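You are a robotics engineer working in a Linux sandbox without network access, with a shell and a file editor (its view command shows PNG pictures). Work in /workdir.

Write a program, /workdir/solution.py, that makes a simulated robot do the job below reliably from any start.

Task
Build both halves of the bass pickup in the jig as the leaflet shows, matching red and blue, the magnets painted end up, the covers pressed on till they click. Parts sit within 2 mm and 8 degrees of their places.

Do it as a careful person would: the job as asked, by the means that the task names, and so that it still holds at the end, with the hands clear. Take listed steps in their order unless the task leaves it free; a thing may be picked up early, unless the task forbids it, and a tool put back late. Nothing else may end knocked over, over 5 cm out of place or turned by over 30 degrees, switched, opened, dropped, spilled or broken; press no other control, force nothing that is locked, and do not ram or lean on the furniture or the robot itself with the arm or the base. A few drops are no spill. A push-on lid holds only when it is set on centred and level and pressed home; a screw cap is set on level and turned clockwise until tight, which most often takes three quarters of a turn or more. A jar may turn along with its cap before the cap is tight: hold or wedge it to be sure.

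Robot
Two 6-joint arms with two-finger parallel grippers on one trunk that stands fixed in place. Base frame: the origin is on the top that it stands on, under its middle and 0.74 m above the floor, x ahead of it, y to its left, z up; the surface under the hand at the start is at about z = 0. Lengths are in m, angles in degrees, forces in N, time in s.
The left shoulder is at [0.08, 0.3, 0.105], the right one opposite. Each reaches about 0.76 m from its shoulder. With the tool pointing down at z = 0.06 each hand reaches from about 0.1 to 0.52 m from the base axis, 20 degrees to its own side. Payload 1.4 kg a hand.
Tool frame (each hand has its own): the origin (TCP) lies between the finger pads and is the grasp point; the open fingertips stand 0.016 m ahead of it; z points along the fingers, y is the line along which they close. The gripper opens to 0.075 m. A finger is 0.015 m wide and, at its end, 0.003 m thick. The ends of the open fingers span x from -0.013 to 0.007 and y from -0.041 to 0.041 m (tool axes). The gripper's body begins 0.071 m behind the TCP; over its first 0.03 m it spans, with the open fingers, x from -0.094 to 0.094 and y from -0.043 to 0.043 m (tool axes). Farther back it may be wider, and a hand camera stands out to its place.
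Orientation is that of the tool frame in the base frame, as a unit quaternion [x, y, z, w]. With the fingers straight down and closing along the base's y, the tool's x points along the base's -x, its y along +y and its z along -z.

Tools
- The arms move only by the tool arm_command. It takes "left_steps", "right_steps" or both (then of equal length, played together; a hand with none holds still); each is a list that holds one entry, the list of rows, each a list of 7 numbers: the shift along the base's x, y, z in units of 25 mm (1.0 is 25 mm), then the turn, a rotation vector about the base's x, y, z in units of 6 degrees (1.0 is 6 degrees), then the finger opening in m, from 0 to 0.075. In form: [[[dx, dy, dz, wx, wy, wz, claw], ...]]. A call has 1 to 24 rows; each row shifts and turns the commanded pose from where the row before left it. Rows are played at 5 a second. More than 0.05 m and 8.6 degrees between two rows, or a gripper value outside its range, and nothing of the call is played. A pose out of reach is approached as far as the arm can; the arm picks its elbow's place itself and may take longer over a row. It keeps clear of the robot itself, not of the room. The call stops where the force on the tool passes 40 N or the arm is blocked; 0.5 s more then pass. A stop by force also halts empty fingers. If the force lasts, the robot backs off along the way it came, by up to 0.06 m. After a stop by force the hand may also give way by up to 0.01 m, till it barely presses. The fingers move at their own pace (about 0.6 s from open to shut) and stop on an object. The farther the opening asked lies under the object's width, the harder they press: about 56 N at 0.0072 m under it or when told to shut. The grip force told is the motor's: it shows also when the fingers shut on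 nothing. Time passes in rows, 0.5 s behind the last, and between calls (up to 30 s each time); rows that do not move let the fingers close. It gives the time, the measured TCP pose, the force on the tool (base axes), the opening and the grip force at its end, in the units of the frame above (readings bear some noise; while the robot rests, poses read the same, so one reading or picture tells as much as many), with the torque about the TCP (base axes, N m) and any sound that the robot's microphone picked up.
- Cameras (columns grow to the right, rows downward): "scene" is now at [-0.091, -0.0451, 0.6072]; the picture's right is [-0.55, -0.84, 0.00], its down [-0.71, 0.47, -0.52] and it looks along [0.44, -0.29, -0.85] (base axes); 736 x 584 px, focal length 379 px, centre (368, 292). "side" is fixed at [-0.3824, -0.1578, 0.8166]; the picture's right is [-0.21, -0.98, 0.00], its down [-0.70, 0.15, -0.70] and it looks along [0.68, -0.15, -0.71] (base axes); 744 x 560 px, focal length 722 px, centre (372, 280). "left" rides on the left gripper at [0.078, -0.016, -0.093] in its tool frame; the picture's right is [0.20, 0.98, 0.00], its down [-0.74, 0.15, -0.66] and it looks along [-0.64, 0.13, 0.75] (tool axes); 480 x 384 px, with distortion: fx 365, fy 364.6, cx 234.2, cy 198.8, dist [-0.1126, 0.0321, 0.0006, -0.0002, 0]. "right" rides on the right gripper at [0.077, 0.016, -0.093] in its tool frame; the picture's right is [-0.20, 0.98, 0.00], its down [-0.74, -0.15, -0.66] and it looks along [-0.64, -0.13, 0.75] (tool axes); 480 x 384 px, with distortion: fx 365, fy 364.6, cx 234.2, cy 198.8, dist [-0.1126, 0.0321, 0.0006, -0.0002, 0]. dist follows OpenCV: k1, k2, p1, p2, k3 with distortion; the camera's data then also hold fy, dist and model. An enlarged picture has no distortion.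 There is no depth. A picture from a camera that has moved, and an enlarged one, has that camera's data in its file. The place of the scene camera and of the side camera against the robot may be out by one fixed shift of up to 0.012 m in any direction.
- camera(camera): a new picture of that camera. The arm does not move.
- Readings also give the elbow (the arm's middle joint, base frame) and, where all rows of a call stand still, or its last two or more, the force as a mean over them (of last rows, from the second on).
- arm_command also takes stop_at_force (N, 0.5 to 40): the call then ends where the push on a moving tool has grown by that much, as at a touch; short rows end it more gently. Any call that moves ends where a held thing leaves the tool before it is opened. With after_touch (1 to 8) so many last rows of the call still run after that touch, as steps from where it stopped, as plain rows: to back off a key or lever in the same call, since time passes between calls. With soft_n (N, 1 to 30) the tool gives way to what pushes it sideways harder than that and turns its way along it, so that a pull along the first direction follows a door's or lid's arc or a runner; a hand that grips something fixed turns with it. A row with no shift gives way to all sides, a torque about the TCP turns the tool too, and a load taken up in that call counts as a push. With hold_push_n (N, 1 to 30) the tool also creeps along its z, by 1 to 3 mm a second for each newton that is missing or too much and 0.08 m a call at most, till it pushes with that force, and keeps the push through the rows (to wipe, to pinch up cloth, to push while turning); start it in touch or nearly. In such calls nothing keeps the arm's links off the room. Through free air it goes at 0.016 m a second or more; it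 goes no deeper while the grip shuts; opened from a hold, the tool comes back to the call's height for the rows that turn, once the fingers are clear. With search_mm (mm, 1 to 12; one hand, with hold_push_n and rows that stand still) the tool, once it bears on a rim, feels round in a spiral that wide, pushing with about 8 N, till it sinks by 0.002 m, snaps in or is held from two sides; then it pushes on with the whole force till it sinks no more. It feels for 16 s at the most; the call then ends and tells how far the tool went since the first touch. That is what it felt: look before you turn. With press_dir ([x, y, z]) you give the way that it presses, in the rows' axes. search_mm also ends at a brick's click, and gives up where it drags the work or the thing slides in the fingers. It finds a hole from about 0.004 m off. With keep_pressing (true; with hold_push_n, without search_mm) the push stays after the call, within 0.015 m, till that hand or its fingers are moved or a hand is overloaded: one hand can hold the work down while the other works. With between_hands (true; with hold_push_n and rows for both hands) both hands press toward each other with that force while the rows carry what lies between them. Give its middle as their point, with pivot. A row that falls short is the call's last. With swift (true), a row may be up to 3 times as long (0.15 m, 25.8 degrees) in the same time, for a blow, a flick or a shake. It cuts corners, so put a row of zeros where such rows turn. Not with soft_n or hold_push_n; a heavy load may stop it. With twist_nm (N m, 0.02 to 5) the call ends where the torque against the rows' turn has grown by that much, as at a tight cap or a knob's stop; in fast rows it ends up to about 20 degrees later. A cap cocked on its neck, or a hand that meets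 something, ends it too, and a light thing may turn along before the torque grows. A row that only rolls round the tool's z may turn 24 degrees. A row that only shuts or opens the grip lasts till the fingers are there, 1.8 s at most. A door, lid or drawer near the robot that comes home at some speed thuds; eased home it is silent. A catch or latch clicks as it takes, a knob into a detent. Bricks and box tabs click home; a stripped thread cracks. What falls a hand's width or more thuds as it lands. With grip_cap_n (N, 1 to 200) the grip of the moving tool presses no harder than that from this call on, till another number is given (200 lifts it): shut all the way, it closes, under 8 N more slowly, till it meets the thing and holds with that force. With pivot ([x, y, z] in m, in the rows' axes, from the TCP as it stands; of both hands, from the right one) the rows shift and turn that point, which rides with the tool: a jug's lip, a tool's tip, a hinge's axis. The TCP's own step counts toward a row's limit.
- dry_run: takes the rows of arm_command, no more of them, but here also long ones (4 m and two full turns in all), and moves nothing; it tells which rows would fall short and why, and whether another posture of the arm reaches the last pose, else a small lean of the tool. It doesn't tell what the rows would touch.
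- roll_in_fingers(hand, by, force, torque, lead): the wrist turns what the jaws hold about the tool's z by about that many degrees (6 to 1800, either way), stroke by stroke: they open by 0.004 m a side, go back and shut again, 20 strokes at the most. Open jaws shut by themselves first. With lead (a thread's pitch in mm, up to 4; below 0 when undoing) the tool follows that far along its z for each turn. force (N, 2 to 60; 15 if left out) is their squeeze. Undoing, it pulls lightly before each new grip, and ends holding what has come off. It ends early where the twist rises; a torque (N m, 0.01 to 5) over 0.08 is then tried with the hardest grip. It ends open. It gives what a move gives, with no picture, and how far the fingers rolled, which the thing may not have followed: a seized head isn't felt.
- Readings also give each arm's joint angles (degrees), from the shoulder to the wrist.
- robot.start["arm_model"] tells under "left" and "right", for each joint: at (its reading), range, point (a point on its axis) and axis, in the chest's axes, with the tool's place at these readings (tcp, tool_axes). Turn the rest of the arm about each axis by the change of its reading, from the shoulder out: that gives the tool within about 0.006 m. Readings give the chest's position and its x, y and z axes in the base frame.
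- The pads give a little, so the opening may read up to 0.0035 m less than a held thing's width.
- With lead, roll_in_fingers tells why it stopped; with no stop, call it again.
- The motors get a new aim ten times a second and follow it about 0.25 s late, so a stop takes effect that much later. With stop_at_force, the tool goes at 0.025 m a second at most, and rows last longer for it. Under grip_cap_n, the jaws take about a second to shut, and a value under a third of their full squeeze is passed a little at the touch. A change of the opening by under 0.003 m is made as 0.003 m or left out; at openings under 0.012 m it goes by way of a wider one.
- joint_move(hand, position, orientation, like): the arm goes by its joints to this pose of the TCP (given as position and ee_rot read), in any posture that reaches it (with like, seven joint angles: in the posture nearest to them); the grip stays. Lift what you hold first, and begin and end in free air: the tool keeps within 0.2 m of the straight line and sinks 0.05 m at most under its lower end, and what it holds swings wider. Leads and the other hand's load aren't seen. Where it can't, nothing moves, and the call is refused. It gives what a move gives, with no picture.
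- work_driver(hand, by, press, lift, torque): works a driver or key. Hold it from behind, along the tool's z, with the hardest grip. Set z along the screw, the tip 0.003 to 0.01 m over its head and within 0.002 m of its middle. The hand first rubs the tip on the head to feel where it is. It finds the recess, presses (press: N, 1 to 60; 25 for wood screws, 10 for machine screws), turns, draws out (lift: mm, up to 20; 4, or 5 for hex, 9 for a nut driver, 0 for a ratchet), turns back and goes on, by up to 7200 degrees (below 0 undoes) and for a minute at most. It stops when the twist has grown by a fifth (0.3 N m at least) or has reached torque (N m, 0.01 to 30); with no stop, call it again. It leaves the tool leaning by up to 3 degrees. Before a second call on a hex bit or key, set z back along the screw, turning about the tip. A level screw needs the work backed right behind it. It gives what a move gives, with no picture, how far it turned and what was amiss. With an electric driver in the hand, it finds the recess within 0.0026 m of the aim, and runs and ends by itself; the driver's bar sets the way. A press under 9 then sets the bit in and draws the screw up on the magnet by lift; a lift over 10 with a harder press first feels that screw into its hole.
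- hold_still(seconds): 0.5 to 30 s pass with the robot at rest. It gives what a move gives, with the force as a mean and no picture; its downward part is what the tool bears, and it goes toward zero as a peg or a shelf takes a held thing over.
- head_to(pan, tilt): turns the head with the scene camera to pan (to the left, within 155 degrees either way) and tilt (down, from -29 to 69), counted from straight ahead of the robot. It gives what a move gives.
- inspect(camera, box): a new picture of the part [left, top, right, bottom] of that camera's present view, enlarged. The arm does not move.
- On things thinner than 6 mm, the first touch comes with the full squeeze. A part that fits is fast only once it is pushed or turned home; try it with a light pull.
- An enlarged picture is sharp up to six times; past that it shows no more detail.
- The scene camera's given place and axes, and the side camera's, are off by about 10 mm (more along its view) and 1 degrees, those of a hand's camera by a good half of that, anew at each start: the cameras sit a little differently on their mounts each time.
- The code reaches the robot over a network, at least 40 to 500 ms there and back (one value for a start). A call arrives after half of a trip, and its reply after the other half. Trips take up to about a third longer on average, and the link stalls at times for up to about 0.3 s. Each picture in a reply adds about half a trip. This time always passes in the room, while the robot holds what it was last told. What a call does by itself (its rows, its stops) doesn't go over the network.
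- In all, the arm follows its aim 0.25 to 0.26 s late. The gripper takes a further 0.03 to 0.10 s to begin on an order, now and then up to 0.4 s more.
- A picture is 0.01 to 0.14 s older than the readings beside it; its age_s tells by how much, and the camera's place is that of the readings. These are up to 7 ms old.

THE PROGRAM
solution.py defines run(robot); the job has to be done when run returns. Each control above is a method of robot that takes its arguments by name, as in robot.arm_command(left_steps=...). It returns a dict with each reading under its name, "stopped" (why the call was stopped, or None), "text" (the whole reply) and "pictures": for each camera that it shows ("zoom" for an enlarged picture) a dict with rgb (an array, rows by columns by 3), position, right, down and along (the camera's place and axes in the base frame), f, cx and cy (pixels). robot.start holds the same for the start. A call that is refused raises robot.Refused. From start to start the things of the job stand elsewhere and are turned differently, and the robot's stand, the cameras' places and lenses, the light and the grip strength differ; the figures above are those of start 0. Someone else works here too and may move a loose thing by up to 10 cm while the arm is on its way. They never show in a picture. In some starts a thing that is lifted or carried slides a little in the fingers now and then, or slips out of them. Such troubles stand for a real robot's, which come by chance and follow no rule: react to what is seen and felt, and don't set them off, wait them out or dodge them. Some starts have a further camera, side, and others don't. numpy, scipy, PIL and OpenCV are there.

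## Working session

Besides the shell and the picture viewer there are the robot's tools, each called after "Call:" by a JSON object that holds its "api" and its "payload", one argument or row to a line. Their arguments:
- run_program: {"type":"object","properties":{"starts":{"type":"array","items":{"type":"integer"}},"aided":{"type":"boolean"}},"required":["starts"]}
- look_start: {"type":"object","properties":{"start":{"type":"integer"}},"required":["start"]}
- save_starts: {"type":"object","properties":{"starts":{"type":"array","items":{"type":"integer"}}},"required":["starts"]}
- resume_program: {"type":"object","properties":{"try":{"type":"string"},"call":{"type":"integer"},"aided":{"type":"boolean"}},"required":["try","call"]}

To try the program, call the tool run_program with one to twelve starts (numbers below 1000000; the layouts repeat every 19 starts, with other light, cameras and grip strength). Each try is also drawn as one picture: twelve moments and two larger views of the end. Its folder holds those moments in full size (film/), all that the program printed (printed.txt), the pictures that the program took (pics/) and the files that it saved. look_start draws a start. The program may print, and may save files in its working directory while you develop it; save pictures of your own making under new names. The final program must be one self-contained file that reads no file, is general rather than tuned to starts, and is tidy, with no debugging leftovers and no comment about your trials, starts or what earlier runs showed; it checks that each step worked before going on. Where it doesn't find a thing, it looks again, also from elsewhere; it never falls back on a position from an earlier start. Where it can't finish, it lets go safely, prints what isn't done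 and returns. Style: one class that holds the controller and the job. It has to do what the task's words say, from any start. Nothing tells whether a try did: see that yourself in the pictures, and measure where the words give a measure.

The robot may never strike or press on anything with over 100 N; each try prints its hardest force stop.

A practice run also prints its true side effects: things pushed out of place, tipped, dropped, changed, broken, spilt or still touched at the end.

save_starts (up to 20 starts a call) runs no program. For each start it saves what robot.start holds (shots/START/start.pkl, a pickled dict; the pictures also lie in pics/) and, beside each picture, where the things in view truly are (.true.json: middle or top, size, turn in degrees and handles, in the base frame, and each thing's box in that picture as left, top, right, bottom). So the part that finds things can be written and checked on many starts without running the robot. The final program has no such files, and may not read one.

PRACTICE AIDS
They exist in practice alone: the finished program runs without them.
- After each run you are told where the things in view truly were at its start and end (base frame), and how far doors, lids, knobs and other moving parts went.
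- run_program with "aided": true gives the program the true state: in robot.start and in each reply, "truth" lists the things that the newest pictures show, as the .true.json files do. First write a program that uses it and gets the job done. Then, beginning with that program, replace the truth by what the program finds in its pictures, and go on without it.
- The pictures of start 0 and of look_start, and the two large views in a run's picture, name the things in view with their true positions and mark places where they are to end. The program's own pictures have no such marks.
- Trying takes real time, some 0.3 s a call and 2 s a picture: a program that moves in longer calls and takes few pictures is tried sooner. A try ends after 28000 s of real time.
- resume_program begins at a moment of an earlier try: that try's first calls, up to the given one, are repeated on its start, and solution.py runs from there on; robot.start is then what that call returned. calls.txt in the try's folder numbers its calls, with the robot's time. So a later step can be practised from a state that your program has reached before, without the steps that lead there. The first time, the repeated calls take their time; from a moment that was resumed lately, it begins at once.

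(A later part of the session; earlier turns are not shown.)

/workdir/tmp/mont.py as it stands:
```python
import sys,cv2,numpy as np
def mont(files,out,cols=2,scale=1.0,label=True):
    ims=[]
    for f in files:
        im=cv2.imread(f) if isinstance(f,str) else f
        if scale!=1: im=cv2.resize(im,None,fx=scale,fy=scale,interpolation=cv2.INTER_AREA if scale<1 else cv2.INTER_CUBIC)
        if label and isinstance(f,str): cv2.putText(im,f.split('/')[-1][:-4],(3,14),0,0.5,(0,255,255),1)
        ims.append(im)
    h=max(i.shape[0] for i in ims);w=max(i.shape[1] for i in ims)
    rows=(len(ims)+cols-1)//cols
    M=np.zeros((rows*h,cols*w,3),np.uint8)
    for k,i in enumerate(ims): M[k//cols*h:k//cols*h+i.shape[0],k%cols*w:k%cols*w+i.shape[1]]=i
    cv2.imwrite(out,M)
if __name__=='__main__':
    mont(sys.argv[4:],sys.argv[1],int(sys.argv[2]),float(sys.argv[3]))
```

```bash
cd /workdir && cat src/a_geometry.py src/b_edges.py src/c_models.py
```

```text
"""Builds both halves of the split bass pickup in its jig.

Lengths are in millimetres and angles in radians, except at the calls to the robot.
Poses are 4x4 matrices. A part's frame lies in the middle of its underside, x along its length.
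"""
from types import SimpleNamespace

import cv2
import numpy as np
from scipy.optimize import least_squares
from scipy.spatial import ConvexHull
from scipy.spatial.transform import Rotation

DEG = np.pi / 180
inv = np.linalg.inv
norm = np.linalg.norm


# ---------------------------------------------------------------- geometry

def pose(x=0.0, y=0.0, z=0.0, rx=0.0, ry=0.0, rz=0.0):
    """The pose with this position and rotation vector."""
    result = np.eye(4)
    result[:3, :3] = cv2.Rodrigues(np.array([rx, ry, rz], float))[0]
    result[:3, 3] = x, y, z
    return result


def coordinates(frame):
    """Position and rotation vector of a pose."""
    r = frame[:3, :3]
    skew = np.array([r[2, 1] - r[1, 2], r[0, 2] - r[2, 0], r[1, 0] - r[0, 1]]) / 2
    sine, cosine = norm(skew), (np.trace(r) - 1) / 2
    if cosine < -0.9:
        return np.r_[frame[:3, 3], Rotation.from_matrix(r).as_rotvec()]
    return np.r_[frame[:3, 3], skew * np.arctan2(sine, cosine) / max(sine, 1e-15)]


def apply(frame, points):
    return np.asarray(points, float) @ frame[:3, :3].T + frame[:3, 3]


def raised(frame, height):
    return pose(z=height) @ frame


def heading(frame):
    return np.arctan2(frame[1, 0], frame[0, 0])


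def lean(frame):
    """Angle between the frame's z and the vertical."""
    return np.arccos(np.clip(frame[2, 2], -1, 1))


def wrap(angle, period=2 * np.pi):
    return (angle + period / 2) % period - period / 2


def box(half_x, half_y, low, high):
    return np.array([(x, y, z) for x in (-half_x, half_x) for y in (-half_y, half_y) for z in (low, high)], float)


def planes(corners):
    """The bounding planes (outward normal, offset) of a convex body."""
    return np.unique(ConvexHull(corners).equations.round(6), axis=0)


def outside(body, points):
    """How far at least each point lies outside a convex body given by its planes."""
    return (points @ body[:, :3].T + body[:, 3]).max(axis=-1)


def hidden(points, bodies, eye=np.zeros(3), margin=0.5):
    """Which points lie, for the eye, in or behind one of the convex bodies."""
    result = np.zeros(len(points), bool)
    for body in bodies:
        slope = (points - eye) @ body[:, :3].T
        crossing = (margin - body[:, 3] - body[:, :3] @ eye) / np.where(slope == 0, 1e-9, slope)
        enter = np.where(slope < 0, crossing, 0).max(axis=1)
        leave = np.where(slope >= 0, crossing, 1).min(axis=1)
        result |= enter < np.minimum(leave, 1)
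    return result


# ---------------------------------------------------------------- fitting edge models to pictures
# An edge model has a row for each sample: point, tangent (the inside lies to its left as the
# camera sees it), the colour direction in which the inside differs (zeros for any) and the
# farthest that it may be sought without being mistaken for a neighbouring edge.

ANY = np.zeros(3)
DARK = np.array([-0.58, -0.58, -0.58])
REDDER = np.array([0.75, -0.6, -0.15])
BLUER = np.array([-0.65, -0.1, 0.75])


def make_view(picture):
    """A picture with its lens data and the camera pose that the robot reports."""
    axes = np.array([picture["right"], picture["down"], picture["along"]]).T
    rgb = np.asarray(picture["rgb"], np.float32)
    return SimpleNamespace(
        rgb=cv2.GaussianBlur(rgb, (0, 0), 0.8),
        size=np.array(rgb.shape[1::-1]),
        focal=np.array([picture["f"], picture.get("fy", picture["f"])]),
        centre=np.array([picture["cx"], picture["cy"]]) - 0.5,
        dist=np.array(picture.get("dist", np.zeros(5)), float),
        pose=pose(*np.array(picture["position"]) * 1000, *Rotation.from_matrix(axes).as_rotvec()))


def project(view, points):
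    """Pixels of points in the camera frame."""
    depth = np.maximum(points[..., 2], 1.0)
    x, y = np.clip(points[..., 0] / depth, -9, 9), np.clip(points[..., 1] / depth, -9, 9)
    if view.dist.any():
        k1, k2, p1, p2, k3 = view.dist
        r = np.minimum(x * x + y * y, 2.0)
        gain = 1 + r * (k1 + r * (k2 + r * k3))
        x, y = x * gain + 2 * p1 * x * y + p2 * (r + 2 * x * x), y * gain + 2 * p2 * x * y + p1 * (r + 2 * y * y)
    return np.stack([x, y], axis=-1) * view.focal + view.centre


def rays(view, pixels):
    """Directions (camera frame, depth 1) of pixels."""
    flat = (np.reshape(pixels, (-1, 1, 2)) - view.centre) / view.focal
    flat = cv2.undistortPoints(flat, np.eye(3), view.dist)[:, 0]
    return np.c_[flat, np.ones(len(flat))]


def on_plane(view, pixels, height):
    """Where the pixels' rays meet the level plane at that height."""
    along = rays(view, pixels) @ view.pose[:3, :3].T
    return view.pose[:3, 3] + along * (height - view.pose[2, 3]) / np.minimum(along[:, 2:], -1e-3)


def in_picture(view, pixels, border=4):
    return ((pixels > border) & (pixels < view.size - 1 - border)).all(axis=-1)


def sample(image, pixels):
    pixels = np.asarray(pixels, np.float32)
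    return cv2.remap(image, pixels[..., 0], pixels[..., 1], cv2.INTER_LINEAR, borderMode=cv2.BORDER_REPLICATE)


def line_edge(start, end, count, colour=ANY, reach=np.inf):
    start, end = np.array(start, float), np.array(end, float)
    points = np.linspace(start, end, count + 2)[1:-1]
    return np.c_[points, np.tile(np.r_[(end - start) / norm(end - start), colour, reach], (count, 1))]


def circle_edge(x, radius, z, colour, count=24, reach=np.inf):
    angle = (np.arange(count) + 0.5) * 2 * np.pi / count
    c, s = np.cos(angle), np.sin(angle)
    return np.c_[x + radius * c, radius * s, np.full(count, z), -s, c, np.tile([0, *colour, reach], (count, 1))]


def rectangle_edge(a, b, z, colour, corner=0.0, spacing=2.0, reach=np.inf):
    """The straight sides of a rectangle with half sizes a, b and rounded corners."""
    c, d = a - corner, b - corner
    sides = (((-c, -b), (c, -b), c), ((a, -d), (a, d), d), ((c, b), (-c, b), c), ((-a, d), (-a, -d), d))
    return np.vstack([line_edge((*p, z), (*q, z), int(2 * half / spacing), colour, reach) for p, q, half in sides])


def moved(edges, frame):
    return np.c_[apply(frame, edges[:, :3]), edges[:, 3:6] @ frame[:3, :3].T, edges[:, 6:]]


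def facing(edges, eye):
    """Cosine between the line of sight and the upright wall under each sample of a level edge."""
    sight = eye - edges[:, :3]
    return (sight[:, 0] * edges[:, 4] - sight[:, 1] * edges[:, 3]) / norm(sight, axis=1)


def silhouette(top_edges, foot, eye):
    """The outline of an upright prism: its foot where the wall faces the eye, else its top."""
    result = top_edges.copy()
    result[facing(top_edges, eye) > 0, 2] = foot
    return result


def find_edges(view, edges, reach):
    """Seeks each sample (camera frame) across its edge: pixel found, normal, and whether found."""
    pixels = project(view, edges[:, :3])
    along = project(view, edges[:, :3] + 0.1 * edges[:, 3:6]) - pixels
    along /= norm(along, axis=1, keepdims=True) + 1e-12
    across = np.c_[-along[:, 1], along[:, 0]]
    steps = np.arange(-reach - 2, reach + 3)
    line = pixels[:, None] + across[:, None] * steps[:, None]
    profile = sum(sample(view.rgb, line + shift * along[:, None]) for shift in (-1.5, 0, 1.5)) / 3
    change = (profile[:, :-2] - profile[:, 2:]) / 2
    colour = edges[:, None, 6:9]
    score = np.where(colour.any(axis=2), (change * colour).sum(axis=2), norm(change, axis=2))
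    middle = score[:, 1:-1]
    peaks = middle * ((middle >= score[:, :-2]) & (middle > score[:, 2:])) * np.exp(-0.5 * (steps[2:-2] / reach) ** 2)
    rows, best = np.arange(len(edges)), peaks.argmax(axis=1)
    before, at, after = (score[rows, best + i] for i in range(3))
    offset = steps[2:-2][best] + np.clip(0.5 * (before - after) / np.minimum(before - 2 * at + after, -1e-6), -1, 1)
    return pixels + across * offset[:, None], across, peaks[rows, best] > 2.0


def fit_edges(view, model, guess, spread, reaches, blockers=(), anchor=None):
    """Fits a thing's pose to a view.

    model(eye) gives the edges, spread how far each of the thing's six coordinates (mm, degrees)
    may lie from the anchor (the guess, unless given), reaches the search distance of each round,
    blockers the bodies that hide edges. The result has the pose, the count of matched samples,
    their share of those in sight, and the share of all that are in sight.
    """
    frame, anchor = guess, guess if anchor is None else anchor
    prior = np.diag((np.array(spread) * np.repeat([1, DEG], 3)) ** -2.0)
    into_camera, eye = inv(view.pose), view.pose[:3, 3]
    nudges = [pose(*(1e-5 * axis)) for axis in np.eye(6)]
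    for reach in reaches:
        every = model(apply(inv(frame), eye))
        seen = apply(into_camera @ frame, every[:, :3])
        scale = view.focal[0] / max(np.median(seen[:, 2]), 50)
        pixel_reach = int(np.clip(reach * scale, 2, 40))
        edges = every[in_picture(view, project(view, seen)) & (every[:, 9] * scale >= pixel_reach)
                      & ~hidden(apply(frame, every[:, :3]), blockers, eye)]
        if len(edges) < 8:
            return SimpleNamespace(pose=guess, count=0, share=0.0, in_sight=0.0)
        pixels, across, found = find_edges(view, moved(edges, into_camera @ frame), pixel_reach)
        noise = np.hypot(0.6, 0.1 * scale)

        def misses(trial):
            return ((project(view, apply(into_camera @ trial, edges[:, :3])) - pixels) * across).sum(axis=1)

        miss = misses(frame)
        slope = np.stack([(misses(frame @ nudge) - miss) / 1e-5 for nudge in nudges], axis=1)
        for step in range(4):
            width = max(0.7 * pixel_reach * 0.7 ** step, noise)
            weight = found / (width * (1 + (miss / width) ** 2)) ** 2 * min(1, 60 / len(edges))
            pull = slope.T @ (weight * miss) + prior @ coordinates(inv(anchor) @ frame)
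            frame = frame @ pose(*-np.linalg.solve(slope.T @ (slope * weight[:, None]) + prior, pull))
            miss = misses(frame)
    count = int((found & (np.abs(miss) < 1.6 * noise)).sum())
    return SimpleNamespace(pose=frame, count=count, share=count / len(edges), in_sight=len(edges) / len(every))


def fit_around(view, model, guess, spread, reaches, blockers=()):
    """The best of several fits that begin a first reach apart."""
    steps = (0, -reaches[0], reaches[0])
    return max((fit_edges(view, model, guess @ pose(x, y), spread, reaches, blockers, guess)
                for x in steps for y in steps), key=lambda fit: fit.count)


# ---------------------------------------------------------------- the things and the hand

SIZES = {"plate": (31, 15, 8), "coil": (28, 12, 14), "magnet": (4, 4, 19), "cover": (31, 15, 12),
         "holder": (70, 18, 12), "jig": (100, 45, 18)}      # half length, half width, height
JIG_TOP = SIZES["jig"][2]
NESTS = {"red": (-48, 6.1), "blue": (48, 6.1)}              # beside the label of that colour
HOLES = (-17.25, -5.75, 5.75, 17.25)
PAINT = {"red": REDDER, "blue": BLUER}
PAINT_FOOT = 10.5                                           # a magnet is bare below this height
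BRACKET_HEIGHT = 3.8
PLATE_FLOOR = 3.0
FINGERTIP = 16.0
FINGER = np.array([(-65, -90, 10, 28), (-45, -58, 10, 19), (-8, -24, 8, 5.5),
                   (FINGERTIP, -5, 7, 3)])                  # sections: z, back, front, thickness


def jig_edges(eye, colour=None):
    a, b, wall, end = 31.4, 15.45, 5.6, 17
    c, d = a + wall, b + wall
    sides = (((end, -d), (c - 3, -d), 8), ((c, 3 - d), (c, d - 3), 16), ((c - 3, d), (end, d), 8),
             ((end, d), (end, b), 2), ((end, b), (a, b), 6), ((a, b), (a, -b), 14),
             ((a, -b), (end, -b), 6), ((end, -b), (end, -d), 2))
    bracket = np.vstack([line_edge((*p, 0), (*q, 0), count, DARK) for p, q, count in sides])
    brackets = np.vstack([moved(bracket, pose(*nest, JIG_TOP + BRACKET_HEIGHT, rz=turn))
                          for nest in NESTS.values() for turn in (0, np.pi)])
    labels = [moved(rectangle_edge(31.95, 9, JIG_TOP, PAINT[name], spacing=3), pose(x, -31))
              for name, (x, _) in NESTS.items()]
    rim = rectangle_edge(99.2, 44.5, JIG_TOP, BLUER, spacing=6)
    return np.vstack([silhouette(brackets, JIG_TOP, eye), *labels, rim[facing(rim, eye) < -0.1]])


def plate_edges(eye, colour=None):
    rim, lip = rectangle_edge(31, 15, 8, ANY, 2), rectangle_edge(28.6, 12.55, 8, ANY, 1, reach=1.6)
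    return np.vstack([rim, moved(rim, pose(z=-8))[facing(rim, eye) > 0.15], lip[facing(lip, eye) < -0.15],
                      moved(lip, pose(z=PLATE_FLOOR - 8))[facing(lip, eye) < -0.3]])


def coil_edges(eye, colour):
    flange = rectangle_edge(28, 12, 11.8, -DARK if colour == "red" else BLUER, 5, reach=1.2)
    return np.vstack([silhouette(rectangle_edge(28, 12, 14, PAINT[colour], 5), 0, eye),
                      flange[facing(flange, eye) > 0.3], *(circle_edge(x, 4.25, 14, DARK) for x in HOLES)])


def cover_edges(eye, colour=None):
    brow = rectangle_edge(31, 15, 11.7, ANY, 2, reach=1.6)
    return np.vstack([silhouette(rectangle_edge(31, 15, 11.7, ANY, 2), 0, eye), brow[facing(brow, eye) > 0.25],
                      *(circle_edge(x, 4.74, 12, DARK) for x in HOLES)])


def magnet_edges(eye, colour):
    paint, toward = PAINT[colour], pose(rz=np.arctan2(eye[1], eye[0]))
    flanks = [line_edge(*[(0, 4 * side, z) for z in heights[::side]], 6, shade, reach) for side in (1, -1)
              for heights, shade, reach in (((PAINT_FOOT, 18.4), ANY, np.inf), ((2, PAINT_FOOT), ANY, 0.5))]
    ends = silhouette(circle_edge(0, 4, 18.4, paint, 32), PAINT_FOOT, eye)
    rings = np.vstack([circle_edge(0, 3.4, 19, ANY, reach=0.35), circle_edge(0, 4, 18.4, ANY, reach=0.35),
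                       circle_edge(0, 4, 1.6, ANY, reach=0.5)])
    return np.vstack([moved(np.vstack(flanks), toward), ends, rings[facing(rings, eye) > 0]])


EDGES = {"jig": jig_edges, "plate": plate_edges, "coil": coil_edges, "cover": cover_edges, "magnet": magnet_edges}


def make_thing(kind, colour, frame):
    return SimpleNamespace(kind=kind, colour=colour, pose=frame)


def edges_of(thing):
    return lambda eye: EDGES[thing.kind](eye, thing.colour)


def corners_of(thing, frame=None):
    half_length, half_width, height = SIZES[thing.kind]
    return apply(thing.pose if frame is None else frame, box(half_length, half_width, 0, height))


def bracket_bodies():
    return [planes(apply(pose(*nest, JIG_TOP), box(37, 21, 0, BRACKET_HEIGHT))) for nest in NESTS.values()]


def assembly_edges(parts):
    """The edge model of the jig with these parts (poses in its frame) on it."""
    bodies, brackets = [planes(corners_of(part)) for part in parts], bracket_bodies()

    def model(eye):
        groups = [(jig_edges(eye), bodies)]
        groups += [(moved(edges_of(part)(apply(inv(part.pose), eye)), part.pose), brackets + bodies[:i] + bodies[i + 1:])
                   for i, part in enumerate(parts)]
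        return np.vstack([edges[~hidden(edges[:, :3], others, eye)] for edges, others in groups])
    return model


def finger_edges(eye, gap):
    """The fingers' outline in the tool frame."""
    outer = (((9.74, 18.29, -45), (7.89, 5.02, -8), 20), ((7.89, 4.79, 0), (7, 2.99, 14), 12),
             ((7, 2.52, 14.54), (7, 0.52, 14.54), 2))
    inner = (((7, 0.52, 16), (-4, 0.52, 16), 8), ((-9.29, 0.52, 13), (-39.22, 0.52, -30), 20))
    edges = []
    for side in (1, -1):
        for *ends, count in outer + inner * bool(side * eye[1] < gap / 2 - 3):
            ends = [(x, side * (gap / 2 + y), z) for x, y, z in ends]
            edges.append(line_edge(*ends[::side], count, DARK))
    return np.vstack(edges)


def finger_bodies(gap):
    """The corners of each finger's tip and root in the tool frame."""
    return [np.array([(x, side * (gap / 2 + y), z) for z, back, front, thick in pair
                      for x in (back, front) for y in (0, thick)])
            for side in (1, -1) for pair in (FINGER[1:3], FINGER[2:])]


def hand_balls(gap, camera):
    """Balls (centre, radius) that fill the hand, in the tool frame."""
    balls = [(x, y, -72, 24) for x in (-75, -44, -12) for y in (-28, 28)]
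    balls += [(*camera + (4, 0, -8), 22), (40, 0, -105, 22), (-44, 0, -120, 36), (-44, 0, -166, 40)]
    for z in (14.5, 11, 7, 2, -3, -9, -16, -25, -35, -47, -62):
        back, front, thick = (np.interp(z, FINGER[:, 0], column) for column in FINGER.T[1:])
        balls += [(x, side * (gap + thick) / 2, z, thick / 2)
                  for x in np.linspace(back + thick / 2, front - thick / 2, 5) for side in (1, -1)]
    return np.array(balls, float)
```

```bash
cd /workdir && cat src/d_arm.py src/e_spot.py src/m_motion.py
```

```text
# ---------------------------------------------------------------- the arm's mechanics

JOINTS = [0, 1, 3, 4, 5, 6]                                         # the readings list one fixed joint too
DEAD_BAND = np.array([0.62, 1.4, 1.2, 1.0, 1.05, 1.0]) * DEG        # how far a joint trails its command
GEAR_GIVE = np.array([0.0, 0.05, 0.03, 0.18, 0.2, 0.08])            # link against motor, per lead of the command
BASE_PLAY = 0.2 * DEG
LEVER = np.array([1, 1, 1, 200, 200, 200])                          # weighs turns against shifts
DOWN = pose(ry=np.pi)                                               # fingers down, the hand camera toward -x
PARKED = np.radians([0, -45, 75, 80, 90, 0])


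def make_arm(start, name):
    """An arm's model and state. Its angles are the true ones: the motors' less their play, plus offset."""
    model, chest = start["arm_model"][name], np.round(start["chest position"], 3)
    axes = np.array(model["axis"])[JOINTS]
    angles = np.radians(model["at"])[JOINTS]
    tool = pose(*(model["tcp"] + chest) * 1000, *Rotation.from_matrix(np.transpose(model["tool_axes"])).as_rotvec())
    return SimpleNamespace(
        name=name, axes=axes / norm(axes, axis=1, keepdims=True), tool=tool, zero=angles,
        points=(np.array(model["point"])[JOINTS] + chest) * 1000, limits=np.radians(model["range"])[JOINTS],
        mount=inv(tool) @ make_view(start["pictures"][name]).pose,
        motors=angles, angles=angles, command=angles, offset=np.zeros(6), sightings=[],
        lag={1: DEAD_BAND.copy(), -1: -DEAD_BAND}, opening=75.0, gap=75.0, load=None)


def links(arm, angles):
    """How each link has moved from the model's posture."""
    frames, frame = [], np.eye(4)
    for axis, point, angle in zip(arm.axes, arm.points, angles - arm.zero):
        turn = pose(0, 0, 0, *axis * angle)
        turn[:3, 3] = point - turn[:3, :3] @ point
        frame = frame @ turn
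        frames.append(frame)
    return np.array(frames)


def tool_pose(arm, angles):
    return links(arm, angles)[-1] @ arm.tool


def jacobian(arm, frames, point):
    """The shift of a point on the hand, and the hand's turn, for each joint."""
    axes = np.einsum("nij,nj->ni", frames[:, :3, :3], arm.axes)
    pivots = np.einsum("nij,nj->ni", frames[:, :3, :3], arm.points) + frames[:, :3, 3]
    return np.vstack([np.cross(axes, point - pivots).T, axes.T])


def solve(arm, goal, angles, margin=4 * DEG):
    """The joint angles near the given ones that put the tool at the goal, or None."""
    low, high = arm.limits[:, 0] + margin, arm.limits[:, 1] - margin
    low[2] = 22 * DEG + margin      # the elbow stays bent
    for _ in range(25):
        frames = links(arm, angles)
        tool = frames[-1] @ arm.tool
        miss = np.r_[goal[:3, 3] - tool[:3, 3], coordinates(goal @ inv(tool))[3:]] * LEVER
        if norm(miss) < 0.01:
            return angles
        slope = jacobian(arm, frames, tool[:3, 3]) * LEVER[:, None]
        step = np.linalg.solve(slope.T @ slope + np.eye(6), slope.T @ miss)
        angles, before = np.clip(angles + step * min(1, 0.6 / np.abs(step).max()), low, high), angles
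        if np.abs(angles - before).max() < 0.02 * np.abs(step).max():
            break
    return None


def motor_angles(arm, reply):
    """The joint readings, sharpened with the finer reading of the tool's pose."""
    angles = np.radians(reply[arm.name + "_joint angles"])[JOINTS]
    frames = links(arm, angles)
    tool = frames[-1] @ arm.tool
    read = pose(*np.array(reply[arm.name + "_position"]) * 1000,
                *Rotation.from_quat(reply[arm.name + "_ee_rot"]).as_rotvec())
    miss = np.r_[read[:3, 3] - tool[:3, 3], coordinates(read @ inv(tool))[3:]]
    weight = np.repeat([1 / 0.1, 1 / 8e-4], 3)
    slope = np.vstack([jacobian(arm, frames, tool[:3, 3]) * weight[:, None], np.eye(6) / 6e-4])
    return angles + np.linalg.lstsq(slope, np.r_[miss * weight, np.zeros(6)], rcond=None)[0]


def gear_play(lead):
    """How far the links trail the motors while the commands lead these by so much."""
    play = GEAR_GIVE * np.clip(lead, -2 * DEAD_BAND, 2 * DEAD_BAND)
    play[0] = BASE_PLAY * np.tanh(lead[0] / (0.15 * DEG))
    return play


def posture_for(arm, goal):
    """The elbow-up joint angles that put the tool at the goal, or None."""
    outward = goal[:2, 3] - arm.points[0, :2]
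    if norm(outward) > 700:
        return None
    bearing = np.arctan2(outward[1], outward[0])
    roll = wrap(heading(goal @ DOWN) - bearing)
    return solve(arm, goal, np.r_[bearing / arm.axes[0, 2], np.radians([25, 95, 60, 90]), roll / arm.axes[5, 2]])


def straight_path(arm, angles, goal):
    """Postures that take the tool to the goal on a straight line, or None."""
    origin = tool_pose(arm, angles)
    way, path = coordinates(inv(origin) @ goal), [angles]
    for share in np.linspace(0, 1, int(norm(way * LEVER) / 12) + 2)[1:]:
        path.append(solve(arm, origin @ pose(*way * share), path[-1], margin=2 * DEG))
        if path[-1] is None:
            return None
    return path[1:]


def level_path(arm, angles, goal):
    """Postures that turn all joints evenly to the goal's while the tool's height changes evenly."""
    first, last = tool_pose(arm, angles)[2, 3], tool_pose(arm, goal)[2, 3]
    path = []
    for share in np.linspace(0, 1, int(np.abs(goal - angles).max() / (3 * DEG)) + 2)[1:]:
        between = angles + share * (goal - angles)
        tool = tool_pose(arm, between)
        level = solve(arm, raised(tool, first + share * (last - first) - tool[2, 3]), between, margin=2 * DEG)
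        path.append((between, level))
    even, levelled = zip(*path)
    return list(even if max(first, last) > 180 or any(level is None for level in levelled) else levelled)


def arm_balls(arm, angles):
    """Balls along the upper arm, the forearm and the wrist."""
    shoulder, elbow, wrist, knuckle = (apply(frame, point) for frame, point
                                       in zip(links(arm, angles)[1:5], arm.points[1:5]))
    centres = np.vstack([np.linspace(shoulder, elbow, 5)[3:], np.linspace(elbow, wrist, 6)[1:], knuckle])
    return np.c_[centres, np.full(len(centres), 38)]


def carried(balls, frame):
    return np.c_[apply(frame, balls[:, :3]), balls[:, 3]]


def clearance(balls, obstacles):
    """The least gap between these balls and these convex bodies."""
    return min((outside(body, balls[:, :3]) - balls[:, 3]).min() for body in obstacles)


def column(foot, head, radius):
    """The planes of a round column between two points."""
    ring = [(radius * np.cos(angle), radius * np.sin(angle), 0) for angle in np.arange(12) * np.pi / 6]
    return planes(np.vstack([np.add(ring, foot), np.add(ring, head)]))


def grown(body, margin):
    return body - [0, 0, 0, margin]


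# ---------------------------------------------------------------- spotting things by their colour

def colour_masks(view):
    """Sorts the pixels by how their colour differs from that of the table's wood."""
    red, green, blue = np.moveaxis(np.log(view.rgb + 6), 2, 0)
    greener, bluer = green - red, blue - green
    woody = (greener > -0.55) & (greener < -0.15) & (bluer > -0.9) & (bluer < -0.3) & (red > 4.2)
    usual = [np.median(channel[woody]) if woody.mean() > 0.05 else value
             for channel, value in ((greener, -0.34), (bluer, -0.55), (green, 4.6))]
    greener, bluer, lighter = greener - usual[0], bluer - usual[1], green - usual[2]
    return {"red": (greener < -0.3) & (bluer > 0.15) & (red > 3.9),
            "blue": (bluer > 0.8) & (greener + bluer > 1.3) & (blue > 3.7),
            "brass": (2 * greener - bluer > 0.3) & (greener > -0.05) & (bluer < 0.1) & (red > 4.0),
            "cream": (greener > 0.17) & (bluer > 0.1) & (lighter > 0.25),
            "brown": (np.abs(greener) < 0.15) & (bluer > 0.1) & (bluer < 0.5) & (lighter < -0.1 + (bluer - 0.2)),
            "wood": (np.abs(greener) < 0.1) & (np.abs(bluer) < 0.17)}


# ---------------------------------------------------------------- the controller and the job

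class Setback(Exception):
    """A step went wrong in a way that calls for a fresh look."""


class PickupBuilder:
    """Finds the parts, and guides each one into its place by the hand's camera."""

    def __init__(self, robot):
        self.robot = robot
        self.arms = [make_arm(robot.start, name) for name in ("left", "right")]
        self.trunk = [column((0, 0, 0), (0, 0, 40), 60), column((0, 0, 40), (-10, 0, 95), 48),
                      column((-20, 0, 90), (-160, 0, 600), 26)]
        self.trunk += [column((*arm.points[0, :2], 0), (*arm.points[0, :2], 165), 56) for arm in self.arms]
        self.jig = self.leaflet = self.builder = None
        self.loose, self.built = [], []

    # ------------------------------------------------------------ moving

    def take_reading(self, reply):
        for arm in self.arms:
            arm.motors = motor_angles(arm, reply)
            arm.angles = arm.motors - gear_play(arm.command - arm.motors) + arm.offset
            arm.gap = reply[arm.name + "_finger_gap"] * 1000
            arm.force = np.array(reply.get(arm.name + "_mean force", reply[arm.name + "_contact_force"]))

    def tool(self, arm):
        return tool_pose(arm, arm.angles)

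    def rows(self, arm, commands, split=True):
        """The rows that lead through these joint commands, each with the command that it reaches."""
        result, before, waiting = [], arm.command, list(commands)
        while waiting:
            origin, goal = tool_pose(arm, before), tool_pose(arm, waiting[0])
            shift, turn = goal[:3, 3] - origin[:3, 3], coordinates(goal @ inv(origin))[3:]
            if split and (norm(shift) > 49 or norm(turn) > 8.4 * DEG):
                waiting.insert(0, (before + waiting[0]) / 2)
            else:
                before = waiting.pop(0)
                result.append((np.r_[shift / 25, turn / (6 * DEG), arm.opening / 1000].tolist(), before))
        return result

    def play(self, arm, commands, **options):
        """Plays joint commands and returns the robot's last reply."""
        rows = self.rows(arm, commands)
        for part in np.array_split(np.arange(len(rows)), -(-len(rows) // 24)):
            reply = self.robot.arm_command(**{arm.name + "_steps": [[rows[i][0] for i in part]]}, **options)
            arm.command = rows[part[-1]][1]
            self.take_reading(reply)
            if reply["stopped"]:
                raise Setback(f"the {arm.name} arm stopped: {reply['stopped']}")
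        return reply

    def move(self, arm, path, speed=0.8, free=True):
        """Follows a path of postures, leading each joint by as much as friction holds it back."""
        if path is None:
            raise Setback("the way is out of the arm's reach")
        path = np.array([arm.angles, *path])
        frames = [tool_pose(arm, angles) for angles in path]
        steps = [coordinates(inv(a) @ b) for a, b in zip(frames, frames[1:])]
        marks = np.cumsum([0] + [max(norm(step[:3]) / 45, norm(step[3:]) / (7.5 * DEG), 1e-6) for step in steps])
        stations, stride = [marks[-1]], 0.025
        while stations[0] > stride:
            stations.insert(0, stations[0] - stride)
            stride = min(2.2 * stride, speed, max(0.6 * stations[0], 0.15))
        held, way, commands = path[0].copy(), np.zeros(6), []
        for station in stations:
            angles = np.array([np.interp(station, marks, joint) for joint in path.T])
            moving = np.abs(angles - held) > 0.02 * DEG
            way[moving], held[moving] = np.sign(angles - held)[moving], angles[moving]
            lag = np.where(way > 0, arm.lag[1], arm.lag[-1]) * np.abs(way)
            commands.append(np.where(way != 0, held - arm.offset + lag, arm.command))
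        reply = self.play(arm, commands + [commands[-1], commands[-1] - lag / 2])
        trailed = commands[-1] + arm.offset - arm.angles
        if free:
            if (np.abs(trailed) > 2.6 * DEAD_BAND.clip(DEG)).any():
                raise Setback(f"the {arm.name} arm fell short of its goal")
            for sign, lags in arm.lag.items():
                stuck = sign * (arm.angles - path[0]) < 0.04 * DEG
                change = sign * np.clip(sign * trailed, 0.3 * DEAD_BAND, 1.8 * DEAD_BAND) - lags
                lags += np.where(stuck, 0.6 * change + sign * 0.04 * DEG, 0.35 * change) * (way == sign)
        return reply

    def straight(self, arm, goal, speed=0.45, free=True):
        return self.move(arm, straight_path(arm, arm.angles, goal), speed, free)

    def set_fingers(self, arm, opening, **options):
        arm.opening = float(opening)
        return self.play(arm, [arm.command] * 2, **options)

    def regain(self, arm):
        """Makes the commanded pose known again by sending the arm to where it stands."""
        self.take_reading(self.robot.hold_still(seconds=0.5))
        here = tool_pose(arm, arm.motors)
        reply = self.robot.joint_move(hand=arm.name, position=(here[:3, 3] / 1000).tolist(),
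                                      orientation=Rotation.from_matrix(here[:3, :3]).as_quat().tolist(),
                                      like=np.insert(arm.motors / DEG, 2, 0).tolist())
        arm.command = arm.motors
        self.take_reading(reply)
```

```bash
cd /workdir && cat exp/e1.py dev/tools.py
```

```text
import pickle, time
np.set_printoptions(precision=2,suppress=True,linewidth=200)
U=np.array([1,1,1,1/DEG,1/DEG,1/DEG])
DOWN=pose(ry=np.pi)
class Exp:
    def __init__(self, robot):
        self.robot = robot
        self.arms = [make_arm(robot.start, name) for name in ("left", "right")]
        self.shots=[]; self.moves=[]; self.truth=robot.start['truth']; self.t=0;self.built=[];self.keys=set()
    def log(self,*a): print('%.0f'%self.t,*a)
    def take_reading(self, reply):
        self.t=reply['t']
        for arm in self.arms:
            if arm.name+'_position' not in reply: continue
            motors = motor_angles(arm, reply); arm.motors=motors
            arm.angles = motors - gear_play(arm.command - motors) + arm.offset
            arm.gap = reply[arm.name + "_finger_gap"] * 1000
            arm.force = np.array(reply.get(arm.name + "_mean force", reply[arm.name + "_contact_force"]))
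            arm.grip=reply[arm.name+'_gripper_force']
        self.reply=reply
        for l in reply['text'].split('\n'):
            if not l.startswith(('t:','left_','right_','chest','head pan','left joints allow','right joints allow')): self.log('TEXT',l)
        new=set(reply)-set(self.robot.start)-self.keys
        if new: self.keys|=new;self.log('KEYS',new)
        return reply
    def play(self, arm, commands, **options):
        rows, reached = [], []
        before, frame = arm.command, tool_pose(arm, arm.command)
        waiting = list(commands)
        while waiting:
            goal = tool_pose(arm, waiting[0])
            shift, turn = goal[:3, 3] - frame[:3, 3], coordinates(goal @ inv(frame))[3:]
            if norm(shift) > 49 or norm(turn) > 8.4 * DEG:
                waiting.insert(0, (before + waiting[0]) / 2)
                continue
            rows.append(np.r_[shift / 25, turn / (6 * DEG), arm.opening / 1000].tolist())
            before, frame = waiting.pop(0), goal
            reached.append(before)
        for first in range(0, len(rows), 24):
            reply = self.robot.arm_command(**{arm.name + "_steps": [rows[first:first + 24]]}, **options)
            arm.command = reached[first:first + 24][-1]
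            self.take_reading(reply)
            if reply["stopped"]: self.log('STOPPED',reply['stopped'])
        return reply
    def move(self, arm, path, speed=0.8, learn=True):
        path = np.array([arm.angles, *path])
        frames = [tool_pose(arm, angles) for angles in path]
        steps = [coordinates(inv(a) @ b) for a, b in zip(frames, frames[1:])]
        rows = np.cumsum([0] + [max(norm(s[:3]) / 45, norm(s[3:]) / (7.5 * DEG), 1e-6) for s in steps])
        count = int(np.ceil(rows[-1] / speed * np.pi / 2))
        held, way, commands = path[0].copy(), np.zeros(6), []
        left=[0.];step=.025
        while left[-1]+step<rows[-1]:
            left.append(left[-1]+step);step=min(step*2.2,speed,max((rows[-1]-left[-1])*.6,.15))
        count=len(left)
        for share in 1-np.array(left[::-1])/rows[-1]:
            angles = np.array([np.interp(share * rows[-1], rows, joint) for joint in path.T])
            moving = np.abs(angles - held) > 0.02 * DEG
            way[moving], held[moving] = np.sign(angles - held)[moving], angles[moving]
            lag = np.where(way > 0, arm.lag[1], arm.lag[-1]) * np.abs(way)
            commands.append(np.where(way != 0, held - arm.offset + lag, arm.command))
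        c0=arm.command.copy()
        reply = self.play(arm, commands + [commands[-1], commands[-1] - lag / 2])
        self.moves.append(dict(q0=path[0]-arm.offset,c0=c0,goal=held-arm.offset,peak=commands[-1],c1=arm.command,q1=arm.angles-arm.offset,m1=arm.motors,way=way,count=count,learn=learn,t=self.t,force=arm.force))
        if learn:
            for sign, lags in arm.lag.items():
                trailed = sign * np.clip(sign * (commands[-1] - arm.angles + arm.offset), 0.3 * DEAD_BAND, 2 * DEAD_BAND)
                stuck=sign*(arm.angles-path[0])<.04*DEG
                lags += (np.where(stuck,.8,.5) * (trailed - lags)+stuck*sign*.05*DEG) * (way == sign)
        return reply
    def resync(self,arm):
        T=tool_pose(arm,arm.motors);m=arm.motors.copy();self.log('lead before',(arm.command-m)/DEG)
        r=self.robot.joint_move(hand=arm.name,position=(T[:3,3]/1000).tolist(),orientation=Rotation.from_matrix(T[:3,:3]).as_quat().tolist(),like=np.insert(m/DEG,2,0).tolist())
        arm.command=m;self.take_reading(r);self.log('moved by',(arm.motors-m)/DEG)
    def tool(self,arm): return tool_pose(arm,arm.angles)
    def straight(self,arm,goal,speed=.5,learn=True):
        a=self.tool(arm);d=coordinates(inv(a)@goal);n=int(norm(d*LEVER)/15)+1;q=arm.angles;path=[]
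        for s in np.linspace(0,1,n+1)[1:]:
            q=solve(arm,a@pose(*d*s),q,2*DEG);path.append(q)
        return self.move(arm,path,speed,learn)
    def goto(self,arm,goal):
        q=solve(arm,goal,arm.angles);return self.move(arm,np.linspace(arm.angles,q,12)[1:])
    def grip(self,arm,opening,**k):
        arm.opening=opening;return self.play(arm,[arm.command]*2,**k)
    def look(self,arm,point=None,span=None,tag=''):
        cam=self.tool(arm)@arm.mount
        if point is None: r=self.robot.camera(camera=arm.name);p=r['pictures'][arm.name]
        else:
            lens=make_view(self.robot.start['pictures'][arm.name]);c=apply(inv(cam),point);half=np.minimum(lens.size/lens.size[0]*span/2*lens.focal[0]/c[2],lens.size/2)
            mid=np.clip(project(lens,c),half,lens.size-half)
            r=self.robot.inspect(camera=arm.name,box=[int(round(x)) for x in (*(mid-half),*(mid+half))]);p=r['pictures']['zoom']
        v=make_view(p);v.pose=cam
        self.shots.append(dict(tag=tag,pic=p,cam=cam,q=arm.angles.copy(),motors=arm.motors,qc=arm.command.copy(),gap=arm.gap,mount=arm.mount,truth=r.get('truth'),t=self.t,fits={}))
        self.seen=r.get('truth')
        return v
    def tr(self,name,p):
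        L=self.seen['things'] if isinstance(self.seen,dict) else self.seen
        L=[t for t in L if name in t['name']]
        if not L: return None
        t=min(L,key=lambda t:norm(np.array(t['centre'][:2])*1000-p[:2]));return [round(x*1000) for x in t['centre']],t['yaw'],t['tilt'],t['foot_top_z']
    def fingers(self,arm): return [planes(apply(self.tool(arm),b)) for b in finger_bodies(arm.gap+2*(arm.opening==0))]
    def calibrate(self,arm):
        def res(x):
            J=pose(x[6],x[7],0,rz=x[8])
            return np.concatenate([x[:6]/(np.array([.5,.7,.7,1.5,1.5,2])*DEG)]+[coordinates(inv(J)@tool_pose(arm,q+x[:6])@arm.mount@T)/[.7,.7,.7,.004,.004,.004] for q,T in arm.sightings])
        r=least_squares(res,np.r_[arm.offset,self.jig[:2,3],heading(self.jig)],x_scale='jac')
        arm.angles=arm.angles+r.x[:6]-arm.offset;arm.offset=r.x[:6];self.jig=pose(r.x[6],r.x[7],0,rz=r.x[8])
        self.log('cal',arm.offset/DEG,r.x[6:8],r.x[8]/DEG,np.abs(r.fun[6:]).max())
    def fit(self,v,kind,col,T,spread,reaches,bl,multi=0,key=None):
        m=assembly_edges(self.built) if kind=='jig' else lambda e:EDGES[kind](e,col);sp=list(spread)
        if kind=='magnet': sp[5]=.05
        f=(fit_around if multi else fit_edges)(v,m,T,sp,reaches,bl)
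        f.world=f.pose;f.pose=inv(v.pose)@f.world;P=apply(f.world,m(inv(f.pose)[:3,3])[:,:3])
        self.shots[-1]['fits'][key or kind]=dict(kind=kind,col=col,pose=f.world,guess=T,share=f.share,px=project(v,apply(inv(v.pose),P[~hidden(P,bl,v.pose[:3,3])])));return f
    def setup(self,arm):
        self.jig=pose(284,81,0,rz=-np.pi/2)
        for i,(yaw,gap) in enumerate(((0,75),(-80,40))):
            arm.opening=gap
            self.goto(arm,pose(284,81,110,rz=yaw*DEG)@DOWN);v=self.look(arm,tag='jig')
            if i==0:
                f=fit_around(v,lambda e:finger_edges(e,arm.gap),self.tool(arm),[5,5,5,.4,.4,.4],(5,3,2,1,1))
                arm.mount=inv(f.pose)@v.pose;v.pose=self.tool(arm)@arm.mount;self.log('fingers',f.share,arm.mount[:3,3])
            f=self.fit(v,'jig',None,self.jig,[20,20,10,4,4,6],(8,5,3,2,1),self.fingers(arm),10);self.log('jig',f.share,coordinates(f.world)*U)
            arm.sightings.append((arm.angles-arm.offset,f.pose));self.calibrate(arm)
    def pick(self,arm,name,xy,yaw,tilt=0):
        kind=name.split()[1];col=name.split()[0]
        L=self.truth['things'] if isinstance(self.truth,dict) else self.truth
        t=min((t for t in L if t['name']==name),key=lambda t:norm(np.array(t['centre'][:2])*1000-xy))
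        y=yaw*DEG if kind=='magnet' else yaw*DEG+wrap((t['yaw']-yaw)*DEG,np.pi)
        T=pose(t['centre'][0]*1000,t['centre'][1]*1000,t['foot_top_z'][0]*1000,rz=y)
        tip=dict(plate=2.5,coil=7,magnet=11,cover=4)[kind]
        G=pose(0,0,tip+6*np.sin(tilt*DEG),ry=-tilt*DEG)@pose(1,0,16)@DOWN
        arm.opening=30 if kind=='magnet' else 55
        self.goto(arm,raised(T@G,50));v=self.look(arm,tag='far')
        f=self.fit(v,kind,col,T,[10,10,1,.7,.7,5],(3,2,1,.7),self.fingers(arm),4);self.log(name,'far',f.share,coordinates(inv(T)@f.world)*U)
        T=pose(*f.world[:3,3],rz=heading(f.world));zoom=45 if kind=='magnet' else 95
        for h in (12,0,0):
            self.straight(arm,raised(T@G,h),.4);v=self.look(arm,apply(T,(0,0,8)),zoom,'near')
            f=self.fit(v,kind,col,T,[5,5,1,.7,.7,3],(3,2,1,.5,.3),self.fingers(arm));T=f.world if kind!='magnet' else pose(*f.world[:3,3],rz=y)
            e=coordinates(inv(raised(T@G,h))@self.tool(arm))*U;self.log(' near',h,round(f.share,2),coordinates(f.world)*U,'err',e)
            if h==0 and norm(e[:3])<1.2: break
        self.grip(arm,0,grip_cap_n=30);self.log('grip',arm.gap,arm.grip,arm.force)
        v=self.look(arm,apply(T,(0,0,8)),zoom,'gripped')
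        f=self.fit(v,kind,col,T,[2,2,.5,.7,.7,3],(2,1,.5,.3,.3),self.fingers(arm));H=arm.mount@f.pose;self.log(' gripped',round(f.share,2),coordinates(G@H)*U)
        self.straight(arm,raised(self.tool(arm),60),.5)
        return kind,col,H,G
    def place(self,arm,part,R,rk,rc,seat,depth,yaw,offs=((0,0),),search=False):
        kind,col,H,G=part
        R=self.jig
        def target(R):
            S=R@seat
            return S@pose(rz=yaw*DEG-heading(S)) if kind=='magnet' else S@pose(rz=np.pi*(abs(wrap(heading(S)-yaw*DEG))>np.pi/2))
        def measure(tag,first=False):
            nonlocal H,R
            fb=self.fingers(arm);share=0
            if kind=='magnet' and tag!='hover':
                v=self.look(arm,apply(self.tool(arm)@H,(0,0,10)),28,tag+'z')
                f=self.fit(v,kind,col,self.tool(arm)@H,[1,.5,1,.5,1,1],(1.5,.7,.4,.3,.2),fb,key='held');H=arm.mount@f.pose;share=f.share
            v=self.look(arm,apply(R,(*NESTS['red'],28)),110 if not first else 130,tag)
            if kind!='magnet':
                f=self.fit(v,kind,col,self.tool(arm)@H,[1,.5,1,.5,1,1],(1.5,.7,.4),fb,key='held');H=arm.mount@f.pose;share=f.share
            a,b,h=SIZES[kind];body=planes(apply(self.tool(arm)@H,box(a,b,0,h)))
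            g=self.fit(v,'jig',None,R,[3,3,2,.5,.5,1],(3,2,1,.5),fb+[body],first,key='recv');R=g.world
            e=coordinates(inv(target(R))@self.tool(arm)@H)*U
            if tag!='hover': self.log(' ',tag,'%.2f %.2f'%(share,g.share),'H',coordinates(G@H)*U,'e',e,'F',arm.force,self.tr(kind,target(R)[:3,3]))
            return e
        self.goto(arm,raised(target(R),depth+22)@inv(H));measure('above',True)
        for off in offs:
            entry=lambda:target(R)@pose(*off,depth)
            for k in range(3):
                self.straight(arm,entry()@pose(z=2.5)@inv(H),.3);e=measure('hover')
                if abs(e[2]-depth-2.5)<1.2 and np.abs(e[3:]).max()<.8: break
            for k in range(7):
                P=self.tool(arm)@H;J=jacobian(arm,links(arm,arm.angles),P[:3,3])
                miss=np.r_[entry()[:3,3]-P[:3,3],coordinates(entry()@inv(P))[5]]
                js=[1,3,4,5][:3 if kind=='magnet' else 4];A=J[[0,1,2,5][:len(js)]][:,js];d=np.linalg.solve(A,miss[:len(js)])
                eff=np.abs(d)*norm(A*np.array([1,1,1,30])[:len(js),None],axis=0);ef=eff*np.sign(d)
                if eff[1:].max()<.2 or k==6 or search and off!=(0,0): break
                dq=np.zeros(6);dq[js[1:]]=(d*(eff>.15))[1:]
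                self.move(arm,[arm.angles+dq]);measure('hover')
            self.log('OFF',off,'nudges',k,'eff',ef)
            dq=np.zeros(6);dq[1]=d[0]-3.5/J[2,1]
            self.move(arm,[arm.angles+dq],.06,learn=False);e=measure('drop')
            if search and off!=(0,0):
                r=self.play(arm,[arm.command]*2,hold_push_n=6,search_mm=3);e=measure('searched')
                self.play(arm,[solve(arm,raised(tool_pose(arm,arm.command),h),arm.command) for h in range(5,50,5)]);measure('up');self.resync(arm);measure('synced')
        dq=np.zeros(6)
        self.straight(arm,target(R)@pose(z=-3 if kind!='magnet' else 5)@inv(H),.15,learn=False);e=measure('down')
        self.grip(arm,2*SIZES[kind][1]+10)
        self.straight(arm,raised(self.tool(arm),35),.3)
        v=self.look(arm,apply(R,(*NESTS['red'],28)),110,'after');fb=self.fingers(arm);th=make_thing(kind,col,target(R))
        R=self.fit(v,'jig',None,R,[3,3,2,.5,.5,1],(3,2,1,.5),fb+[planes(corners_of(th))]).world
        bl=[planes(apply(R,corners_of(p))) for p in self.built]+[planes(apply(R@pose(*NESTS['red'],18),box(37,21,0,3.8)))]
        f=self.fit(v,kind,col,target(R),[.7,.7,.1,.2,.2,1],(1.2,.7,.4),fb+bl);self.log(' after',f.share,coordinates(inv(target(R))@f.world)*U,self.tr(kind,target(R)[:3,3]))
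        th.pose=inv(R)@f.world;self.built.append(th)
        return th.pose
    def main(self):
        arm=self.arms[0];self.setup(arm)
        p=self.pick(arm,'base plate',(430,-2),0,12)
        P=self.place(arm,p,0,0,0,pose(*NESTS['red'],18),3.8,-90,offs=((0,1.2),(1.2,0),(0,0)))
        p=self.pick(arm,'red coil',(116,55),7)
        C=self.place(arm,p,0,0,0,P@pose(z=3),5,-90,offs=((0,1.2),(1.2,0),(0,0)))
        p=self.pick(arm,'red magnet',(315,345),10)
        self.place(arm,p,0,0,0,C@pose(HOLES[3]),14,-90,offs=((0,0),(0,.7),(0,1.4),(0,2.1),(1.2,0),(-1.2,0),(0,0)))
        p=self.pick(arm,'red magnet',(339,431),20)
        self.place(arm,p,0,0,0,C@pose(HOLES[1]),14,-90,offs=((0,2.5),(2.5,0),(0,0)),search=True)
def run(robot):
    e=Exp(robot)
    try: e.main()
    except Exception:
        import traceback;print(traceback.format_exc())
    pickle.dump((e.shots,e.moves,e.arms),open('shots.pkl','wb'));print(' '*3000)
import sys,glob,pickle,json,os
sys.path[:0]=['/workdir/tmp','/workdir/dev']
from mont import mont
for _f in sorted(glob.glob('/workdir/src/[a-y]_*.py')): exec(compile(open(_f).read(),_f,'exec'))
np.set_printoptions(precision=2,suppress=True,linewidth=200)
U=np.array([1,1,1,1/DEG,1/DEG,1/DEG])
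def drawv(view,items,s=1,blockers=(),crop=None):
    im=cv2.resize(np.clip(view.rgb[:,:,::-1],0,255).astype(np.uint8),None,fx=s,fy=s,interpolation=cv2.INTER_CUBIC)
    cols=[(0,255,0),(255,255,0),(255,0,255),(0,255,255)];al=[]
    for k,(T,model) in enumerate(items):
        P=apply(T,model(inv(T)[:3,3])[:,:3]);P=P[~hidden(P,blockers)]
        for u in project(view,P):
            cv2.circle(im,tuple(int(x) for x in ((u+.5)*s-.5)*16),12,cols[k%4],-1,cv2.LINE_AA,4);al.append(u*s)
    if crop:
        c=np.clip(np.mean(al,0)-np.array(crop)/2,0,np.array(im.shape[1::-1])-crop).astype(int);im=im[c[1]:c[1]+crop[1],c[0]:c[0]+crop[0]].copy()
    return im
def shape_fit(groups,model,d,keys,reps=3,spread=(50,50,50,.3,.3,.3)):
    """groups: list of dict(items=[(view,arg)],T,anchor); model(eye,d,arg)"""
    from scipy.optimize._numdiff import approx_derivative
    d=dict(d);nk=len(keys)
    for rep in range(reps):
        obs=[]
        for gi,g in enumerate(groups):
            eye=inv(g['T'])[:3,3]
            for v,arg in g['items']:
                e,vis=model(eye,d,arg);e=moved(e,g['T']);px,ac,ok=find_edges(v,e,max(2,(reps-rep)*2))
                obs.append((gi,v,arg,eye,px,ac,ok&vis&in_picture(v,project(v,e[:,:3]))))
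        def res(x):
            dd=dict(d,**dict(zip(keys,x)));r=[];Ts=[g['T']@pose(*x[nk+6*i:][:6]/[1,1,1,100,100,100]) for i,g in enumerate(groups)]
            for gi,v,arg,eye,px,ac,ok in obs: r.append(((project(v,apply(Ts[gi],model(eye,dd,arg)[0][:,:3]))-px)*ac).sum(1)[ok])
            return np.concatenate(r+[coordinates(inv(g['anchor'])@T)/spread*.3 for g,T in zip(groups,Ts)])
        sp=np.zeros((sum(o[-1].sum() for o in obs)+6*len(groups),nk+6*len(groups)));sp[:,:nk]=1;k=0
        for o in obs: sp[k:k+o[-1].sum(),nk+6*o[0]:][:,:6]=1;k+=o[-1].sum()
        for i in range(len(groups)): sp[k+6*i:k+6*i+6,nk+6*i:][:,:6]=1
        jac=lambda x:approx_derivative(res,x,method='2-point',abs_step=1e-4,sparsity=sp).toarray()
        r=least_squares(res,np.r_[[d[k] for k in keys],np.zeros(6*len(groups))],jac=jac,loss='cauchy',f_scale=.5*(reps-rep),max_nfev=15)
        d.update(zip(keys,r.x))
        for i,g in enumerate(groups): g['T']=g['T']@pose(*r.x[nk+6*i:][:6]/[1,1,1,100,100,100])
    print({k:round(float(v),2) for k,v in d.items()},'med',np.median(np.abs(r.fun)).round(3),'inl',(np.abs(r.fun)<.7).mean().round(2))
    return d
def show(s,scale=1.0,crop=None,fits=None):
    v=make_view(s['pic']);v.rgb=s['pic']['rgb']
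    im=cv2.resize(v.rgb[:,:,::-1],None,fx=scale,fy=scale,interpolation=cv2.INTER_CUBIC);al=[]
    for k,f in enumerate((s['fits'] if fits is None else fits).values()):
        for u in f['px']:
            cv2.circle(im,tuple(int(x) for x in ((u+.5)*scale-.5)*16),12,[(0,255,0),(255,255,0),(255,0,255),(0,255,255)][k%4],-1,cv2.LINE_AA,4)
            if k==0: al.append(u*scale)
    if crop:
        c=np.clip((np.mean(al,0) if al else np.array(im.shape[1::-1])/2)-np.array(crop)/2,0,np.array(im.shape[1::-1])-crop).astype(int);im=im[c[1]:c[1]+crop[1],c[0]:c[0]+crop[0]].copy()
    cv2.putText(im,'%.0f %s'%(s['t'],s['tag']),(3,14),0,.5,(0,255,255),1)
    return im
```

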